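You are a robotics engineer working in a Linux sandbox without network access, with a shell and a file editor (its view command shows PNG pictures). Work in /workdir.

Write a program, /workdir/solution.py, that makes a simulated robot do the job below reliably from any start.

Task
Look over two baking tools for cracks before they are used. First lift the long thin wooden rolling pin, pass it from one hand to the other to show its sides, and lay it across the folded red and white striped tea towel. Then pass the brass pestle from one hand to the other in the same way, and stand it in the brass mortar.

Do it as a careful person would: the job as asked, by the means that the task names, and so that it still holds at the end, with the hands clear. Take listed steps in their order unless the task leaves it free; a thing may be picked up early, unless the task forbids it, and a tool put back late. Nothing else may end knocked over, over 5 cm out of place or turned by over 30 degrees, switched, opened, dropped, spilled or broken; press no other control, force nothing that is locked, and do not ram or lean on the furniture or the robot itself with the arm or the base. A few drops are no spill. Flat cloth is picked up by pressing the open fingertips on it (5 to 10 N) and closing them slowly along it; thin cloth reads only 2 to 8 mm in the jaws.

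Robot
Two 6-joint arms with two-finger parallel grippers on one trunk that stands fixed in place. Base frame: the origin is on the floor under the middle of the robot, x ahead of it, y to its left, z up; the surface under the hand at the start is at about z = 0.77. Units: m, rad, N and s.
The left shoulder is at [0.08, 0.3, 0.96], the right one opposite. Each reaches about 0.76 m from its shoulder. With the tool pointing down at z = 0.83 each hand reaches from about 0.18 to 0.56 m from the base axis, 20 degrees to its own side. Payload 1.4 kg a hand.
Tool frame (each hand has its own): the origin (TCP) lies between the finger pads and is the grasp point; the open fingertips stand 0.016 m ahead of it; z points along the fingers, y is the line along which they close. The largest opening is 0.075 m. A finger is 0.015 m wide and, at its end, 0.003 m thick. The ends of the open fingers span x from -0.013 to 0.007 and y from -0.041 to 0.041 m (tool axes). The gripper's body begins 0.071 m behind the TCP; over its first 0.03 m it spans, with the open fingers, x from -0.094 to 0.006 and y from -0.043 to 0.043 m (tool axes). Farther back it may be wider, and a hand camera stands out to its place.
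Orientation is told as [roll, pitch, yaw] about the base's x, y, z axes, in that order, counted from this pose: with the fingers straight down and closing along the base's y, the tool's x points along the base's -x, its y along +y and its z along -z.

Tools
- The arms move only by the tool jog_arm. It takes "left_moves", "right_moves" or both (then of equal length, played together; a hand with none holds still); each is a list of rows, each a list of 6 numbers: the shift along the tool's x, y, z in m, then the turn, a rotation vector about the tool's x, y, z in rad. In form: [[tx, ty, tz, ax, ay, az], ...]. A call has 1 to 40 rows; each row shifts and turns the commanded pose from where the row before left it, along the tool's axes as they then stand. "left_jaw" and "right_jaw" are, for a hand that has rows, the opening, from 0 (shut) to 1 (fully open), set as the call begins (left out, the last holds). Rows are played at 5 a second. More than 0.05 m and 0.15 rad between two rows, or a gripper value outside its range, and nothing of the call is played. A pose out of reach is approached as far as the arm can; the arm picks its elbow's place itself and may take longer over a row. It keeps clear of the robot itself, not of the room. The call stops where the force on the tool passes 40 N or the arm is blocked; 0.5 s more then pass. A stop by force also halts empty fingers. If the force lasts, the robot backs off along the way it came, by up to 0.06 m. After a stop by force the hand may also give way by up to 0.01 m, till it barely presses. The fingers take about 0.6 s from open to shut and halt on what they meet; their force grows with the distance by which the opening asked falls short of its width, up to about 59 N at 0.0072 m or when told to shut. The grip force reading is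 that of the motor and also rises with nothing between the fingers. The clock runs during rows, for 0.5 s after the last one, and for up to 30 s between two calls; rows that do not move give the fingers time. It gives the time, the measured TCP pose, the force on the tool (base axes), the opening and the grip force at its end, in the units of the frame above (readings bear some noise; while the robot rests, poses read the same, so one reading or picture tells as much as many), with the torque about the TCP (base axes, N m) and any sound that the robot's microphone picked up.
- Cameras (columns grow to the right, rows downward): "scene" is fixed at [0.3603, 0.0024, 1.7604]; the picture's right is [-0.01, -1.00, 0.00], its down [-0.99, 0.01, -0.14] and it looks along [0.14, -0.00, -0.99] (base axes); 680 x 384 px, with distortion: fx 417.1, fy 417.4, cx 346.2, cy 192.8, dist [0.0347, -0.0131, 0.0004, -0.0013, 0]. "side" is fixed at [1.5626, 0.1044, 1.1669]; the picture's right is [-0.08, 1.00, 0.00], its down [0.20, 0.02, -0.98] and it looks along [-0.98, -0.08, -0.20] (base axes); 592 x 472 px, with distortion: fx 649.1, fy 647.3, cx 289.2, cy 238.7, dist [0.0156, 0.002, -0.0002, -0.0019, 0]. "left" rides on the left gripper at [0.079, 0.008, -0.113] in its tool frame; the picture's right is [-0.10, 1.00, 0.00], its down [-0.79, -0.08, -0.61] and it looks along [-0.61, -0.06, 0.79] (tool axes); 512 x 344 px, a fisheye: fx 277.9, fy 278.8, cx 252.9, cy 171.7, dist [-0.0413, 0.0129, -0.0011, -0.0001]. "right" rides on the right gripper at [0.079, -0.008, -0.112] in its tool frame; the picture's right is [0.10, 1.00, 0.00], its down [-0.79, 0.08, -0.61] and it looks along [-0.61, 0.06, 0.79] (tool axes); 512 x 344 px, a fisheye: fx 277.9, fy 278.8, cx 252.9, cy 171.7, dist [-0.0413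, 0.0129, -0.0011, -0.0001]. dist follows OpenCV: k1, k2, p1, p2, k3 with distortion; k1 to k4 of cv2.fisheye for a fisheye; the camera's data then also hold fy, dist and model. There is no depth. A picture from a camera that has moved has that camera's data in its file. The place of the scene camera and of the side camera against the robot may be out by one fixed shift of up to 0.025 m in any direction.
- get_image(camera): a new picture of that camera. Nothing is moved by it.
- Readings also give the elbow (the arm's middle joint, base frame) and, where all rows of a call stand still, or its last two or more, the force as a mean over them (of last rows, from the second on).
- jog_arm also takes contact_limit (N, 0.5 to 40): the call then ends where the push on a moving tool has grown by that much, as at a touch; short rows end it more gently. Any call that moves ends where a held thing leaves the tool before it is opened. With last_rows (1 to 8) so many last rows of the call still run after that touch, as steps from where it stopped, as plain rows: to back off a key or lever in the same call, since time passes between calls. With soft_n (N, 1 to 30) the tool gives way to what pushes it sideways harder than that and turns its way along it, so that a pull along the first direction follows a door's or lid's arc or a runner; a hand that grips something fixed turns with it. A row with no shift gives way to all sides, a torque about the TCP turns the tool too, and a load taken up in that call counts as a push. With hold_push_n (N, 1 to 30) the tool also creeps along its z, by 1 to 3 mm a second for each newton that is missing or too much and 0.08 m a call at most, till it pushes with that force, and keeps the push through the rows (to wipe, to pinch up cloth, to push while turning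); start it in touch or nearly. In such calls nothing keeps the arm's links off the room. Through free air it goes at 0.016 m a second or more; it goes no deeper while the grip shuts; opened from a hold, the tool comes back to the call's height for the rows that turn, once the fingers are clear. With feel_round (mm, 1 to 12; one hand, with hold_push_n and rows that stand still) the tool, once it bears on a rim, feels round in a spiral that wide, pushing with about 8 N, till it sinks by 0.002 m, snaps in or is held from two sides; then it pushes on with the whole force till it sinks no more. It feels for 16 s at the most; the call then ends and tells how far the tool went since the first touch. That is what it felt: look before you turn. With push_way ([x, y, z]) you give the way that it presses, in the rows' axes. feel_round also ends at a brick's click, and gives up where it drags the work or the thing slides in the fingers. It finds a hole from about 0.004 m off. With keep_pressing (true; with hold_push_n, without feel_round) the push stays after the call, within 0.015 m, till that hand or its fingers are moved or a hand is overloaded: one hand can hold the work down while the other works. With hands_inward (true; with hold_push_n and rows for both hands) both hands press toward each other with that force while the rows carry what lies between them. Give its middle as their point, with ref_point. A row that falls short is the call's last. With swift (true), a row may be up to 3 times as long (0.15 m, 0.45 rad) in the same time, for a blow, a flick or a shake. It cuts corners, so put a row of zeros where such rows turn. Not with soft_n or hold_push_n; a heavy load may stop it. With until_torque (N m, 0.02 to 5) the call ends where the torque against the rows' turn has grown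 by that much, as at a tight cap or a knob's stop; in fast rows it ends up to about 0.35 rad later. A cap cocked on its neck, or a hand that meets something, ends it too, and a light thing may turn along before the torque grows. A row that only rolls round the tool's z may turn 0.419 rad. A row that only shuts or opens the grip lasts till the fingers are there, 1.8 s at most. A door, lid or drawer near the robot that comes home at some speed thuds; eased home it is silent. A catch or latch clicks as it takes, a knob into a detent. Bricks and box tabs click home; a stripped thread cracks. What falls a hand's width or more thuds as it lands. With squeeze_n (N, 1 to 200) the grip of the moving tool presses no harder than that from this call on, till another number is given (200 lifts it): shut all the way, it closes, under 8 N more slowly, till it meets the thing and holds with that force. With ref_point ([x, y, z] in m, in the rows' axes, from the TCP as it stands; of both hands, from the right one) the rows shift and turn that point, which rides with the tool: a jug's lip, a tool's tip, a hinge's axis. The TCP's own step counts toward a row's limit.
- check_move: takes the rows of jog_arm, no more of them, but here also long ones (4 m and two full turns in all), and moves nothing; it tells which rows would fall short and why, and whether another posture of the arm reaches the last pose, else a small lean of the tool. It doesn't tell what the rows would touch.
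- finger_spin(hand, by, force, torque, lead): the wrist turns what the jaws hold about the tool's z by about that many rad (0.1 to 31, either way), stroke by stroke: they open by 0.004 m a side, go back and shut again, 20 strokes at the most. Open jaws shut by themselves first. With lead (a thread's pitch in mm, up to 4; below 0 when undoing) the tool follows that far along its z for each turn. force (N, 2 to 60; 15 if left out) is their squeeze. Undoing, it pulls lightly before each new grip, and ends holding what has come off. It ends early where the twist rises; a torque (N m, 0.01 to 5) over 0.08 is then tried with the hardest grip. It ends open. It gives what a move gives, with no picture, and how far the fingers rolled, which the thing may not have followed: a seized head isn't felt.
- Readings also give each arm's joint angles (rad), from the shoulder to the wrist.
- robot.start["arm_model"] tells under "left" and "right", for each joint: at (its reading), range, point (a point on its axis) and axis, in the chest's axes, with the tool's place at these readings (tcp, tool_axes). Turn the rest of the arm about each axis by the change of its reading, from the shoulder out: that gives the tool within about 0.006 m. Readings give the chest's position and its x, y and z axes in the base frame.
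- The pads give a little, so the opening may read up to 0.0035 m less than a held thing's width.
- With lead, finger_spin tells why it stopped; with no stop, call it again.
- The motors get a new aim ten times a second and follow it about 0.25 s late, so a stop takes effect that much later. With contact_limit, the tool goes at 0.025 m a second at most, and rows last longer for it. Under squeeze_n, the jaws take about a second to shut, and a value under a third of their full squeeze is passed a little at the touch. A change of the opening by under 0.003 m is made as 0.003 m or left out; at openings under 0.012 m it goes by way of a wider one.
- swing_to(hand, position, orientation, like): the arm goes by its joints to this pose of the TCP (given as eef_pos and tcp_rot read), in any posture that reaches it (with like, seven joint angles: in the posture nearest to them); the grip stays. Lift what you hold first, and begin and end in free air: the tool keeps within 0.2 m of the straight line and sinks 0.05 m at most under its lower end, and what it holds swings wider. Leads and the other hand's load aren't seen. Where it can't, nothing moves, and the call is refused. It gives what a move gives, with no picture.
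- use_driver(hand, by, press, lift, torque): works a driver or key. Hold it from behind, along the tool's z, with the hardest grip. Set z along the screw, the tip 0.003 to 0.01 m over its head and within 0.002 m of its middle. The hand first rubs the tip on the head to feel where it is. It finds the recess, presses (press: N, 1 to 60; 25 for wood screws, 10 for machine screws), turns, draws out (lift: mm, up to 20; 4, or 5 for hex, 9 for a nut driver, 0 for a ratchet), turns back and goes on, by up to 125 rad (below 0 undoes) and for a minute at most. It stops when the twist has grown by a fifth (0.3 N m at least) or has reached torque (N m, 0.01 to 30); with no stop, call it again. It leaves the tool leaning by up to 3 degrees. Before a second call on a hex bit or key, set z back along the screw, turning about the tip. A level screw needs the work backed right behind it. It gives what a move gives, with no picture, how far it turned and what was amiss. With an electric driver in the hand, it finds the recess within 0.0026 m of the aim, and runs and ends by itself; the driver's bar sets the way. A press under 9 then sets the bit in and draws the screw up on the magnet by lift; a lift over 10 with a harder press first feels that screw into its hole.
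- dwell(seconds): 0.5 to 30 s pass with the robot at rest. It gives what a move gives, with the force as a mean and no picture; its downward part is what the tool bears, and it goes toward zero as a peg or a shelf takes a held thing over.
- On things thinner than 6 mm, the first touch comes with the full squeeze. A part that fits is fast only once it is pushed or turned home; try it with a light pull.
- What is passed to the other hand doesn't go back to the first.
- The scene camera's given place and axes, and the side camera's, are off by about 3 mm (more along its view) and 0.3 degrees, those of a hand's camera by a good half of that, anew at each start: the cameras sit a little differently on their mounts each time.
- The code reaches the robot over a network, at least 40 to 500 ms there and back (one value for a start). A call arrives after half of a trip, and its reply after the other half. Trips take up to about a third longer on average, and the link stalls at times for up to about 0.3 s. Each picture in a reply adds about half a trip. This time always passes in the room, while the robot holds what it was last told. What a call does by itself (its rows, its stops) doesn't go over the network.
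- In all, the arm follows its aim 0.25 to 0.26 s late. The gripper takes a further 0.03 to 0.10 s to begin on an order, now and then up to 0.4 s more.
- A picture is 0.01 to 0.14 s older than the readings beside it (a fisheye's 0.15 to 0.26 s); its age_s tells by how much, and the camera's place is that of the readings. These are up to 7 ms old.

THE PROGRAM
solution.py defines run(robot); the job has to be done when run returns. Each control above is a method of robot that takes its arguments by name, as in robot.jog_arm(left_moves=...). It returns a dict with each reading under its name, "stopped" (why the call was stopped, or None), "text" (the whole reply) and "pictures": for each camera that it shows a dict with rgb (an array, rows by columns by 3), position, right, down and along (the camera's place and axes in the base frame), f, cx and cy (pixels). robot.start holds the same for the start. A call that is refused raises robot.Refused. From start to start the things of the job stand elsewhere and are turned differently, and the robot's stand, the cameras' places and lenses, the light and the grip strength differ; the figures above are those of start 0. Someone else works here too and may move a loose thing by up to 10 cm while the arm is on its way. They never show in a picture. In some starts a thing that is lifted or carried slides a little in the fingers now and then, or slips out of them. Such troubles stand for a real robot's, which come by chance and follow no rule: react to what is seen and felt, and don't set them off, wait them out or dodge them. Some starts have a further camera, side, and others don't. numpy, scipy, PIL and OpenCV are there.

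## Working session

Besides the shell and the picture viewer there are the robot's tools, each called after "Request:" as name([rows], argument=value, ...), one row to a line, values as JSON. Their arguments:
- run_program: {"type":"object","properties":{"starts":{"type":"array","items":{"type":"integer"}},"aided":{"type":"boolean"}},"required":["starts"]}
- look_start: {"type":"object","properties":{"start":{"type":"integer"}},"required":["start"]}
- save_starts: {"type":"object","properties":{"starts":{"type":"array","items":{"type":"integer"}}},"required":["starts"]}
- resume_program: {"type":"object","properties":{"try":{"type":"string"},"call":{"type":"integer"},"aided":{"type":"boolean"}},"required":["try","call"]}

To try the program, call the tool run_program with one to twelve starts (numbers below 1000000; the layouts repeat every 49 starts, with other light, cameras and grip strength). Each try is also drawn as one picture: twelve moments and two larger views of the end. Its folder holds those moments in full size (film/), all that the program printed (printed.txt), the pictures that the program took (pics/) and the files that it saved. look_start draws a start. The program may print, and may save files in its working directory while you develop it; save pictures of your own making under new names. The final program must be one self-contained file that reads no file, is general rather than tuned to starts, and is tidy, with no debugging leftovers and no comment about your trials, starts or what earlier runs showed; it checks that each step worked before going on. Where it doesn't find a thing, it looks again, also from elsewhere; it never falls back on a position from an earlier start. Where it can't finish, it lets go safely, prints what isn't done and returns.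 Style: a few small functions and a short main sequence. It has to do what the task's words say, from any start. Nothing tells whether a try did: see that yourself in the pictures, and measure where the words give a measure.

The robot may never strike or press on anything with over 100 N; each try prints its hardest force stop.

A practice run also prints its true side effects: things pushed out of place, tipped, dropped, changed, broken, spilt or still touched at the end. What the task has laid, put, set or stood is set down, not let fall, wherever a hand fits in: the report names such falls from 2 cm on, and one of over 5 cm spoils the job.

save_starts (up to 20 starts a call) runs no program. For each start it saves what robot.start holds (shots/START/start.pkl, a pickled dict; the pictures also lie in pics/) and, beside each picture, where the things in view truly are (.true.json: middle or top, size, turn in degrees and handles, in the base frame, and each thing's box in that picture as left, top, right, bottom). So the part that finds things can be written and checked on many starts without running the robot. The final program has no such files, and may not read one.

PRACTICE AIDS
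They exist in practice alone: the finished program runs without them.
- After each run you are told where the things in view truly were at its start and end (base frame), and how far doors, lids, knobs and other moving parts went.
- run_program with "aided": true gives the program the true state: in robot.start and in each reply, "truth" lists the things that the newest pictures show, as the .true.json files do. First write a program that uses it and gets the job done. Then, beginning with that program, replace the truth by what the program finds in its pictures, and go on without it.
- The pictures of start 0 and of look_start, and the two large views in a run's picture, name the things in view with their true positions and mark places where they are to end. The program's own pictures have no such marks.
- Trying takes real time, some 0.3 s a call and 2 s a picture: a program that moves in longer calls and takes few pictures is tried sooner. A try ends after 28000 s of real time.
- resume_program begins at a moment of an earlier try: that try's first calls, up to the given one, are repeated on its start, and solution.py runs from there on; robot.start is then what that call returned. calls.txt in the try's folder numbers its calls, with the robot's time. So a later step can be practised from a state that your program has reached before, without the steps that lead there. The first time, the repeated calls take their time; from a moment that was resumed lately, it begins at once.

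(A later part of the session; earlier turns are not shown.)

Request:
run_program(starts=[49991,49992,49993,49994,49995,49996,49997,49998,49999,50000,50001,50002])

```text
start 49991: the program ran to its end; ended at 239 s after 81 calls; force stops 0; side effects: none; picture: runs/035_start49991/film.png
truly, at the start (base frame, m): thin rolling pin middle [0.477, 0.059, 0.781], turned 41.0 degrees; folded tea towel middle [0.474, -0.281, 0.778], turned 165.0 degrees; brass pestle middle [0.665, 0.028, 0.784], turned 45.0 degrees; brass mortar middle [0.741, -0.076, 0.808], turned 45.0 degrees; side stand middle [3.98, 1.533, 0.36], turned -45.0 degrees; paste bowl middle [0.53, -0.53, 0.795], turned 45.0 degrees; bean pot middle [0.686, -0.431, 0.8], turned 45.0 degrees; sponge middle [0.233, -0.587, 0.786]; red pepper middle [0.368, -0.642, 0.789], turned 50.0 degrees; red pepper middle [0.402, -0.676, 0.789], turned 47.0 degrees; small steel bowl middle [0.785, -0.332, 0.79], turned 45.0 degrees; red pepper middle [0.314, -0.696, 0.789], turned 44.0 degrees; enamel tray middle [0.375, -0.703, 0.78], turned 45.0 degrees; red pepper middle [0.435, -0.711, 0.789], turned 47.0 degrees; tea spoon middle [0.7, -0.573, 0.772], turned 45.0 degrees; red pepper middle [0.349, -0.728, 0.789], turned 44.0 degrees
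truly, at the end (base frame, m): thin rolling pin middle [0.476, -0.279, 0.797], turned 81.0 degrees; folded tea towel middle [0.474, -0.281, 0.778], turned 165.0 degrees; brass pestle middle [0.74, -0.075, 0.865], turned -30.0 degrees; brass mortar middle [0.741, -0.076, 0.808], turned 45.0 degrees; side stand middle [3.98, 1.533, 0.36], turned -45.0 degrees; sponge middle [0.233, -0.587, 0.786]; red pepper middle [0.368, -0.642, 0.789], turned 50.0 degrees; paste bowl middle [0.53, -0.53, 0.795], turned 45.0 degrees; red pepper middle [0.402, -0.676, 0.789], turned 47.0 degrees; red pepper middle [0.314, -0.696, 0.789], turned 44.0 degrees; enamel tray middle [0.375, -0.703, 0.78], turned 45.0 degrees; red pepper middle [0.349, -0.728, 0.789], turned 44.0 degrees; red pepper middle [0.435, -0.711, 0.789], turned 47.0 degrees; red pepper middle [0.383, -0.762, 0.789], turned 39.0 degrees; bean pot middle [0.686, -0.431, 0.8], turned 45.0 degrees

start 49992: the program ran to its end; ended at 206 s after 87 calls; force stops 0; side effects: none; picture: runs/035_start49992/film.png
truly, at the start (base frame, m): thin rolling pin middle [0.421, 0.071, 0.781], turned -142.0 degrees; folded tea towel middle [0.458, -0.202, 0.778], turned 49.0 degrees; brass pestle middle [0.594, 0.028, 0.784], turned 45.0 degrees; brass mortar middle [0.666, -0.173, 0.808], turned -98.0 degrees; side stand middle [3.909, 1.533, 0.36], turned -45.0 degrees; paste bowl middle [0.46, -0.53, 0.795], turned 45.0 degrees; bean pot middle [0.615, -0.431, 0.8], turned 45.0 degrees; small steel bowl middle [0.714, -0.332, 0.79], turned 45.0 degrees; red pepper middle [0.297, -0.642, 0.789], turned 50.0 degrees; tea spoon middle [0.629, -0.573, 0.772], turned 45.0 degrees; sponge middle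 [0.163, -0.587, 0.786]; red pepper middle [0.331, -0.676, 0.789], turned 47.0 degrees; garlic clove middle [0.736, -0.111, 0.777], turned 125.0 degrees; red pepper middle [0.364, -0.711, 0.789], turned 47.0 degrees; enamel tray middle [0.304, -0.703, 0.78], turned 45.0 degrees; red pepper middle [0.243, -0.696, 0.789], turned 44.0 degrees
truly, at the end (base frame, m): thin rolling pin middle [0.457, -0.199, 0.797], turned 133.0 degrees; folded tea towel middle [0.458, -0.202, 0.778], turned 49.0 degrees; brass pestle middle [0.667, -0.177, 0.865], turned -108.0 degrees; brass mortar middle [0.666, -0.173, 0.808], turned -98.0 degrees; side stand middle [3.909, 1.533, 0.36], turned -45.0 degrees; paste bowl middle [0.46, -0.53, 0.795], turned 45.0 degrees; sponge middle [0.163, -0.587, 0.786]; red pepper middle [0.297, -0.642, 0.789], turned 50.0 degrees; red pepper middle [0.331, -0.676, 0.789], turned 47.0 degrees; red pepper middle [0.243, -0.696, 0.789], turned 44.0 degrees; enamel tray middle [0.304, -0.703, 0.78], turned 45.0 degrees; bean pot middle [0.615, -0.431, 0.8], turned 45.0 degrees; red pepper middle [0.364, -0.711, 0.789], turned 47.0 degrees; red pepper middle [0.278, -0.728, 0.789], turned 44.0 degrees; red pepper middle [0.313, -0.762, 0.789], turned 39.0 degrees; tea spoon middle [0.629, -0.573, 0.772], turned 45.0 degrees
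truly, parts that move: coffee mill crank turns from 0 (shut) to 360 (open) degrees: -0 at the start, -0 to -0 on the way, -0 at the end

start 49993: the program ran to its end; ended at 223 s after 81 calls; force stops 0; side effects: none; picture: runs/035_start49993/film.png
truly, at the start (base frame, m): thin rolling pin middle [0.483, -0.142, 0.781], turned 123.0 degrees; folded tea towel middle [0.697, 0.017, 0.778], turned -96.0 degrees; brass pestle middle [0.432, 0.135, 0.784], turned 135.0 degrees; brass mortar middle [0.536, 0.21, 0.808], turned 135.0 degrees; tea glass middle [0.382, 0.382, 0.813], turned 135.0 degrees; garlic clove middle [0.521, 0.324, 0.777], turned -105.0 degrees; tea glass middle [0.304, 0.431, 0.813], turned 135.0 degrees; garlic clove middle [0.546, 0.3, 0.777], turned -125.0 degrees; garlic clove middle [0.571, 0.276, 0.777], turned -145.0 degrees; juice jug middle [0.53, 0.461, 0.815], turned -165.0 degrees; pomegranate half middle [0.438, 0.566, 0.792], turned 135.0 degrees; tea saucer middle [0.219, 0.516, 0.778], turned 169.0 degrees; ground coffee pot middle [0.693, 0.382, 0.795], turned -45.0 degrees; pomegranate half middle [0.368, 0.615, 0.792], turned 135.0 degrees; pomegranate half middle [0.509, 0.622, 0.792], turned 135.0 degrees; pomegranate half middle [0.435, 0.668, 0.792], turned 135.0 degrees
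truly, at the end (base frame, m): thin rolling pin middle [0.685, 0.014, 0.797], turned 175.0 degrees; folded tea towel middle [0.697, 0.017, 0.778], turned -96.0 degrees; brass pestle middle [0.533, 0.206, 0.865], turned 53.0 degrees; brass mortar middle [0.536, 0.21, 0.808], turned 135.0 degrees; tea glass middle [0.304, 0.431, 0.813], turned 135.0 degrees; tea glass middle [0.382, 0.382, 0.813], turned 135.0 degrees; tea saucer middle [0.219, 0.516, 0.778], turned 169.0 degrees; pomegranate half middle [0.438, 0.566, 0.792], turned 135.0 degrees; pomegranate half middle [0.368, 0.615, 0.792], turned 135.0 degrees; juice jug middle [0.53, 0.461, 0.815], turned -165.0 degrees; garlic clove middle [0.521, 0.324, 0.777], turned -105.0 degrees; coffee cup middle [0.118, 0.591, 0.796], turned -165.0 degrees; garlic clove middle [0.546, 0.3, 0.777], turned -125.0 degrees; walnut middle [0.247, 0.686, 0.785], turned -150.0 degrees; pomegranate half middle [0.435, 0.668, 0.792], turned 135.0 degrees; garlic clove middle [0.571, 0.276, 0.777], turned -145.0 degrees

start 49994: the program ran to its end; ended at 226 s after 82 calls; force stops 0; side effects: none; picture: runs/035_start49994/film.png
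truly, at the start (base frame, m): thin rolling pin middle [0.536, -0.13, 0.781], turned -26.0 degrees; folded tea towel middle [0.671, 0.026, 0.778], turned 34.0 degrees; brass pestle middle [0.432, 0.135, 0.784], turned 135.0 degrees; brass mortar middle [0.536, 0.21, 0.808], turned 135.0 degrees; tea glass middle [0.382, 0.382, 0.813], turned 135.0 degrees; garlic clove middle [0.521, 0.324, 0.777], turned -105.0 degrees; tea glass middle [0.304, 0.431, 0.813], turned 135.0 degrees; garlic clove middle [0.546, 0.3, 0.777], turned -125.0 degrees; garlic clove middle [0.571, 0.276, 0.777], turned -145.0 degrees; juice jug middle [0.53, 0.461, 0.815], turned -165.0 degrees; pomegranate half middle [0.438, 0.566, 0.792], turned 135.0 degrees; tea saucer middle [0.219, 0.516, 0.778], turned 169.0 degrees; ground coffee pot middle [0.693, 0.382, 0.795], turned -45.0 degrees; pomegranate half middle [0.368, 0.615, 0.792], turned 135.0 degrees; pomegranate half middle [0.509, 0.622, 0.792], turned 135.0 degrees; pomegranate half middle [0.435, 0.668, 0.792], turned 135.0 degrees
truly, at the end (base frame, m): thin rolling pin middle [0.656, 0.033, 0.797], turned -145.0 degrees; folded tea towel middle [0.671, 0.026, 0.778], turned 34.0 degrees; brass pestle middle [0.53, 0.209, 0.865], turned 58.0 degrees; brass mortar middle [0.536, 0.21, 0.808], turned 135.0 degrees; tea glass middle [0.304, 0.431, 0.813], turned 135.0 degrees; tea glass middle [0.382, 0.382, 0.813], turned 135.0 degrees; tea saucer middle [0.219, 0.516, 0.778], turned 169.0 degrees; pomegranate half middle [0.438, 0.566, 0.792], turned 135.0 degrees; pomegranate half middle [0.368, 0.615, 0.792], turned 135.0 degrees; juice jug middle [0.53, 0.461, 0.815], turned -165.0 degrees; garlic clove middle [0.521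, 0.324, 0.777], turned -105.0 degrees; coffee cup middle [0.118, 0.591, 0.796], turned -165.0 degrees; garlic clove middle [0.546, 0.3, 0.777], turned -125.0 degrees; walnut middle [0.247, 0.686, 0.785], turned -150.0 degrees; pomegranate half middle [0.435, 0.668, 0.792], turned 135.0 degrees; pomegranate half middle [0.509, 0.622, 0.792], turned 135.0 degrees

start 49995: the program ran to its end; ended at 214 s after 79 calls; force stops 0; side effects: none; picture: runs/035_start49995/film.png
truly, at the start (base frame, m): thin rolling pin middle [0.536, 0.03, 0.781], turned 45.0 degrees; folded tea towel middle [0.479, -0.263, 0.778], turned -165.0 degrees; brass pestle middle [0.701, 0.063, 0.784], turned 45.0 degrees; brass mortar middle [0.776, -0.041, 0.808], turned 45.0 degrees; side stand middle [4.015, 1.568, 0.36], turned -45.0 degrees; paste bowl middle [0.566, -0.495, 0.795], turned 45.0 degrees; sponge middle [0.269, -0.552, 0.786]; red pepper middle [0.403, -0.607, 0.789], turned 50.0 degrees; bean pot middle [0.721, -0.396, 0.8], turned 45.0 degrees; red pepper middle [0.437, -0.64, 0.789], turned 47.0 degrees; red pepper middle [0.349, -0.66, 0.789], turned 44.0 degrees; enamel tray middle [0.41, -0.668, 0.78], turned 45.0 degrees; red pepper middle [0.47, -0.675, 0.789], turned 47.0 degrees; red pepper middle [0.385, -0.693, 0.789], turned 44.0 degrees; tea spoon middle [0.735, -0.538, 0.772], turned 45.0 degrees; red pepper middle [0.419, -0.727, 0.789], turned 39.0 degrees
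truly, at the end (base frame, m): thin rolling pin middle [0.482, -0.26, 0.797], turned -165.0 degrees; folded tea towel middle [0.48, -0.263, 0.778], turned -165.0 degrees; brass pestle middle [0.779, -0.042, 0.865], turned -41.0 degrees; brass mortar middle [0.776, -0.041, 0.808], turned 45.0 degrees; side stand middle [4.015, 1.568, 0.36], turned -45.0 degrees; sponge middle [0.269, -0.552, 0.786]; red pepper middle [0.403, -0.607, 0.789], turned 50.0 degrees; red pepper middle [0.349, -0.66, 0.789], turned 44.0 degrees; red pepper middle [0.437, -0.64, 0.789], turned 47.0 degrees; paste bowl middle [0.566, -0.495, 0.795], turned 45.0 degrees; enamel tray middle [0.41, -0.668, 0.78], turned 45.0 degrees; red pepper middle [0.385, -0.693, 0.789], turned 44.0 degrees; red pepper middle [0.47, -0.675, 0.789], turned 47.0 degrees; red pepper middle [0.419, -0.727, 0.789], turned 39.0 degrees

start 49996: the program ran to its end; ended at 192 s after 79 calls; force stops 0; side effects: none; picture: runs/035_start49996/film.png
truly, at the start (base frame, m): thin rolling pin middle [0.419, 0.02, 0.781], turned -135.0 degrees; folded tea towel middle [0.477, -0.207, 0.778], turned -128.0 degrees; brass pestle middle [0.665, 0.028, 0.784], turned 45.0 degrees; brass mortar middle [0.711, -0.17, 0.808], turned 172.0 degrees; side stand middle [3.98, 1.533, 0.36], turned -45.0 degrees; paste bowl middle [0.53, -0.53, 0.795], turned 45.0 degrees; bean pot middle [0.686, -0.431, 0.8], turned 45.0 degrees; sponge middle [0.233, -0.587, 0.786]; red pepper middle [0.368, -0.642, 0.789], turned 50.0 degrees; red pepper middle [0.402, -0.676, 0.789], turned 47.0 degrees; small steel bowl middle [0.785, -0.332, 0.79], turned 45.0 degrees; red pepper middle [0.314, -0.696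, 0.789], turned 44.0 degrees; enamel tray middle [0.375, -0.703, 0.78], turned 45.0 degrees; red pepper middle [0.435, -0.711, 0.789], turned 47.0 degrees; tea spoon middle [0.7, -0.573, 0.772], turned 45.0 degrees; red pepper middle [0.349, -0.728, 0.789], turned 44.0 degrees
truly, at the end (base frame, m): thin rolling pin middle [0.48, -0.207, 0.797], turned -47.0 degrees; folded tea towel middle [0.477, -0.207, 0.778], turned -128.0 degrees; brass pestle middle [0.707, -0.168, 0.865], turned -31.0 degrees; brass mortar middle [0.711, -0.17, 0.808], turned 172.0 degrees; side stand middle [3.98, 1.533, 0.36], turned -45.0 degrees; sponge middle [0.233, -0.587, 0.786]; red pepper middle [0.368, -0.642, 0.789], turned 50.0 degrees; paste bowl middle [0.53, -0.53, 0.795], turned 45.0 degrees; red pepper middle [0.402, -0.676, 0.789], turned 47.0 degrees; red pepper middle [0.314, -0.696, 0.789], turned 44.0 degrees; enamel tray middle [0.375, -0.703, 0.78], turned 45.0 degrees; red pepper middle [0.349, -0.728, 0.789], turned 44.0 degrees; red pepper middle [0.435, -0.711, 0.789], turned 47.0 degrees; red pepper middle [0.383, -0.762, 0.789], turned 39.0 degrees; bean pot middle [0.686, -0.431, 0.8], turned 45.0 degrees

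start 49997: the program ran to its end; ended at 202 s after 80 calls; force stops 0; side effects: none; picture: runs/035_start49997/film.png
truly, at the start (base frame, m): thin rolling pin middle [0.479, -0.111, 0.781], turned 83.0 degrees; folded tea towel middle [0.64, -0.261, 0.778], turned 83.0 degrees; brass pestle middle [0.55, 0.14, 0.784], turned 90.0 degrees; brass mortar middle [0.656, 0.021, 0.808], turned -176.0 degrees; tea glass middle [0.69, 0.35, 0.813], turned 90.0 degrees; tea glass middle [0.67, 0.44, 0.813], turned 90.0 degrees; garlic clove middle [0.748, 0.211, 0.777], turned -150.0 degrees; tea saucer middle [0.67, 0.56, 0.778], turned 124.0 degrees; garlic clove middle [0.748, 0.176, 0.777], turned -170.0 degrees; garlic clove middle [0.749, 0.142, 0.777], turned 170.0 degrees; sponge middle [0.68, -0.6, 0.786]
truly, at the end (base frame, m): thin rolling pin middle [0.64, -0.254, 0.797], turned 7.0 degrees; folded tea towel middle [0.64, -0.261, 0.778], turned 83.0 degrees; brass pestle middle [0.655, 0.018, 0.865], turned -3.0 degrees; brass mortar middle [0.656, 0.021, 0.808], turned -176.0 degrees; side stand middle [1.83, 3.548, 0.36], turned 0.0 degrees; tea glass middle [0.67, 0.44, 0.813], turned 90.0 degrees; tea glass middle [0.69, 0.35, 0.813], turned 90.0 degrees; tea saucer middle [0.67, 0.56, 0.778], turned 124.0 degrees

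start 49998: the program ran to its end; ended at 287 s after 108 calls; force stops 0; side effects: none; picture: runs/035_start49998/film.png
truly, at the start (base frame, m): thin rolling pin middle [0.549, -0.027, 0.781], turned 136.0 degrees; folded tea towel middle [0.45, -0.198, 0.778], turned -178.0 degrees; brass pestle middle [0.7, 0.134, 0.784], turned 45.0 degrees; brass mortar middle [0.65, 0.028, 0.808], turned 179.0 degrees; side stand middle [4.015, 1.639, 0.36], turned -45.0 degrees; paste bowl middle [0.566, -0.424, 0.795], turned 45.0 degrees; sponge middle [0.269, -0.481, 0.786]; red pepper middle [0.403, -0.536, 0.789], turned 50.0 degrees; red pepper middle [0.437, -0.57, 0.789], turned 47.0 degrees; red pepper middle [0.349, -0.59, 0.789], turned 44.0 degrees; enamel tray middle [0.41, -0.597, 0.78], turned 45.0 degrees; red pepper middle [0.47, -0.604, 0.789], turned 47.0 degrees; red pepper middle [0.385, -0.622, 0.789], turned 44.0 degrees; bean pot middle [0.721, -0.325, 0.8], turned 45.0 degrees; red pepper middle [0.419, -0.656, 0.789], turned 39.0 degrees; tea spoon middle [0.735, -0.467, 0.772], turned 45.0 degrees
truly, at the end (base frame, m): thin rolling pin middle [0.444, -0.2, 0.797], turned -175.0 degrees; folded tea towel middle [0.45, -0.198, 0.778], turned -178.0 degrees; brass pestle middle [0.653, 0.027, 0.865], turned -27.0 degrees; brass mortar middle [0.65, 0.028, 0.808], turned 179.0 degrees; side stand middle [4.015, 1.639, 0.36], turned -45.0 degrees; sponge middle [0.269, -0.481, 0.786]; red pepper middle [0.403, -0.536, 0.789], turned 50.0 degrees; red pepper middle [0.349, -0.59, 0.789], turned 44.0 degrees; red pepper middle [0.437, -0.57, 0.789], turned 47.0 degrees; enamel tray middle [0.41, -0.597, 0.78], turned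 45.0 degrees; red pepper middle [0.385, -0.622, 0.789], turned 44.0 degrees; paste bowl middle [0.566, -0.424, 0.795], turned 45.0 degrees; red pepper middle [0.47, -0.604, 0.789], turned 47.0 degrees; red pepper middle [0.419, -0.656, 0.789], turned 39.0 degrees
Trouble: the rolling pin slipped out of the left hand
Trouble: the rolling pin slipped out of the left hand

start 49999: the program ran to its end; ended at 215 s after 78 calls; force stops 0; side effects: none; picture: runs/035_start49999/film.png
truly, at the start (base frame, m): thin rolling pin middle [0.457, 0.025, 0.781], turned 37.0 degrees; folded tea towel middle [0.486, -0.311, 0.778], turned 21.0 degrees; brass pestle middle [0.63, -0.007, 0.784], turned 45.0 degrees; brass mortar middle [0.607, -0.151, 0.808], turned 40.0 degrees; side stand middle [3.944, 1.498, 0.36], turned -45.0 degrees; paste bowl middle [0.495, -0.566, 0.795], turned 45.0 degrees; bean pot middle [0.651, -0.467, 0.8], turned 45.0 degrees; small steel bowl middle [0.75, -0.368, 0.79], turned 45.0 degrees; sponge middle [0.198, -0.622, 0.786]; red pepper middle [0.332, -0.677, 0.789], turned 50.0 degrees; garlic clove middle [0.771, -0.146, 0.777], turned 125.0 degrees; red pepper middle [0.367, -0.711, 0.789], turned 47.0 degrees; tea spoon middle [0.665, -0.608, 0.772], turned 45.0 degrees
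truly, at the end (base frame, m): thin rolling pin middle [0.483, -0.309, 0.797], turned 114.0 degrees; folded tea towel middle [0.487, -0.311, 0.778], turned 21.0 degrees; brass pestle middle [0.608, -0.148, 0.865], turned -70.0 degrees; brass mortar middle [0.607, -0.151, 0.808], turned 40.0 degrees; side stand middle [3.944, 1.498, 0.36], turned -45.0 degrees; sponge middle [0.198, -0.622, 0.786]; paste bowl middle [0.495, -0.566, 0.795], turned 45.0 degrees; red pepper middle [0.332, -0.677, 0.789], turned 50.0 degrees; red pepper middle [0.367, -0.711, 0.789], turned 47.0 degrees; red pepper middle [0.279, -0.731, 0.789], turned 44.0 degrees; enamel tray middle [0.339, -0.738, 0.78], turned 45.0 degrees; bean pot middle [0.651, -0.467, 0.8], turned 45.0 degrees; red pepper middle [0.4, -0.746, 0.789], turned 47.0 degrees; red pepper middle [0.314, -0.764, 0.789], turned 44.0 degrees; red pepper middle [0.348, -0.798, 0.789], turned 39.0 degrees

start 50000: the program ran to its end; ended at 222 s after 85 calls; force stops 0; side effects: none; picture: runs/035_start50000/film.png
truly, at the start (base frame, m): thin rolling pin middle [0.471, 0.093, 0.781], turned -141.0 degrees; folded tea towel middle [0.492, -0.228, 0.778], turned 149.0 degrees; brass pestle middle [0.7, 0.134, 0.784], turned 45.0 degrees; brass mortar middle [0.666, 0.016, 0.808], turned 62.0 degrees; side stand middle [4.015, 1.639, 0.36], turned -45.0 degrees; paste bowl middle [0.566, -0.424, 0.795], turned 45.0 degrees; sponge middle [0.269, -0.481, 0.786]; red pepper middle [0.403, -0.536, 0.789], turned 50.0 degrees; red pepper middle [0.437, -0.57, 0.789], turned 47.0 degrees; red pepper middle [0.349, -0.59, 0.789], turned 44.0 degrees; enamel tray middle [0.41, -0.597, 0.78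], turned 45.0 degrees; red pepper middle [0.47, -0.604, 0.789], turned 47.0 degrees; red pepper middle [0.385, -0.622, 0.789], turned 44.0 degrees; bean pot middle [0.721, -0.325, 0.8], turned 45.0 degrees; red pepper middle [0.419, -0.656, 0.789], turned 39.0 degrees; tea spoon middle [0.735, -0.467, 0.772], turned 45.0 degrees
truly, at the end (base frame, m): thin rolling pin middle [0.486, -0.222, 0.797], turned -33.0 degrees; folded tea towel middle [0.492, -0.228, 0.778], turned 149.0 degrees; brass pestle middle [0.664, 0.017, 0.865], turned -24.0 degrees; brass mortar middle [0.666, 0.016, 0.808], turned 62.0 degrees; side stand middle [4.015, 1.639, 0.36], turned -45.0 degrees; sponge middle [0.269, -0.481, 0.786]; red pepper middle [0.403, -0.536, 0.789], turned 50.0 degrees; red pepper middle [0.349, -0.59, 0.789], turned 44.0 degrees; red pepper middle [0.437, -0.57, 0.789], turned 47.0 degrees; enamel tray middle [0.41, -0.597, 0.78], turned 45.0 degrees; red pepper middle [0.385, -0.622, 0.789], turned 44.0 degrees; paste bowl middle [0.566, -0.424, 0.795], turned 45.0 degrees; red pepper middle [0.47, -0.604, 0.789], turned 47.0 degrees; red pepper middle [0.419, -0.656, 0.789], turned 39.0 degrees

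start 50001: the program ran to its end; ended at 254 s after 105 calls; force stops 0; side effects: none; picture: runs/035_start50001/film.png
truly, at the start (base frame, m): thin rolling pin middle [0.458, 0.1, 0.781], turned 90.0 degrees; folded tea towel middle [0.625, -0.157, 0.778], turned 16.0 degrees; brass pestle middle [0.551, 0.24, 0.784], turned 90.0 degrees; brass mortar middle [0.712, 0.124, 0.808], turned 32.0 degrees; tea glass middle [0.69, 0.45, 0.813], turned 90.0 degrees; sponge middle [0.68, -0.5, 0.786]; garlic clove middle [0.748, 0.311, 0.777], turned -150.0 degrees; garlic clove middle [0.748, 0.276, 0.777], turned -170.0 degrees; tea glass middle [0.67, 0.54, 0.813], turned 90.0 degrees; garlic clove middle [0.749, 0.242, 0.777], turned 170.0 degrees
truly, at the end (base frame, m): thin rolling pin middle [0.621, -0.152, 0.797], turned 16.0 degrees; folded tea towel middle [0.625, -0.157, 0.778], turned 16.0 degrees; brass pestle middle [0.709, 0.122, 0.865], turned -50.0 degrees; brass mortar middle [0.712, 0.124, 0.808], turned 32.0 degrees; side stand middle [1.83, 3.648, 0.36], turned 0.0 degrees; tea glass middle [0.69, 0.45, 0.813], turned 90.0 degrees; tea glass middle [0.67, 0.54, 0.813], turned 90.0 degrees; sponge middle [0.68, -0.5, 0.786]
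Trouble: the rolling pin slipped out of the left hand
Trouble: the rolling pin slipped out of the left hand

start 50002: the program ran to its end; ended at 209 s after 83 calls; force stops 0; side effects: none; picture: runs/035_start50002/film.png
truly, at the start (base frame, m): thin rolling pin middle [0.501, 0.065, 0.781], turned 45.0 degrees; folded tea towel middle [0.496, -0.268, 0.778], turned -40.0 degrees; brass pestle middle [0.665, 0.098, 0.784], turned 45.0 degrees; brass mortar middle [0.725, -0.113, 0.808], turned -80.0 degrees; side stand middle [3.98, 1.604, 0.36], turned -45.0 degrees; paste bowl middle [0.53, -0.46, 0.795], turned 45.0 degrees; red pepper middle [0.368, -0.571, 0.789], turned 50.0 degrees; sponge middle [0.233, -0.516, 0.786]; bean pot middle [0.686, -0.361, 0.8], turned 45.0 degrees; red pepper middle [0.402, -0.605, 0.789], turned 47.0 degrees; red pepper middle [0.314, -0.625, 0.789], turned 44.0 degrees; enamel tray middle [0.375, -0.632, 0.78], turned 45.0 degrees; red pepper middle [0.435, -0.64, 0.789], turned 47.0 degrees; red pepper middle [0.349, -0.658, 0.789], turned 44.0 degrees; tea spoon middle [0.7, -0.502, 0.772], turned 45.0 degrees; red pepper middle [0.383, -0.692, 0.789], turned 39.0 degrees
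truly, at the end (base frame, m): thin rolling pin middle [0.502, -0.262, 0.797], turned 67.0 degrees; folded tea towel middle [0.496, -0.268, 0.778], turned -40.0 degrees; brass pestle middle [0.723, -0.117, 0.865], turned -40.0 degrees; brass mortar middle [0.725, -0.113, 0.808], turned -80.0 degrees; side stand middle [3.98, 1.604, 0.36], turned -45.0 degrees; sponge middle [0.233, -0.516, 0.786]; red pepper middle [0.368, -0.571, 0.789], turned 50.0 degrees; red pepper middle [0.314, -0.625, 0.789], turned 44.0 degrees; red pepper middle [0.402, -0.605, 0.789], turned 47.0 degrees; paste bowl middle [0.53, -0.46, 0.795], turned 45.0 degrees; enamel tray middle [0.375, -0.632, 0.78], turned 45.0 degrees; red pepper middle [0.349, -0.658, 0.789], turned 44.0 degrees; red pepper middle [0.435, -0.64, 0.789], turned 47.0 degrees; red pepper middle [0.383, -0.692, 0.789], turned 39.0 degrees; bean pot middle [0.686, -0.361, 0.8], turned 45.0 degrees
truly, parts that move: coffee mill crank turns from 0 (shut) to 360 (open) degrees: -0 at the start, -0 to -0 on the way, -0 at the end
```

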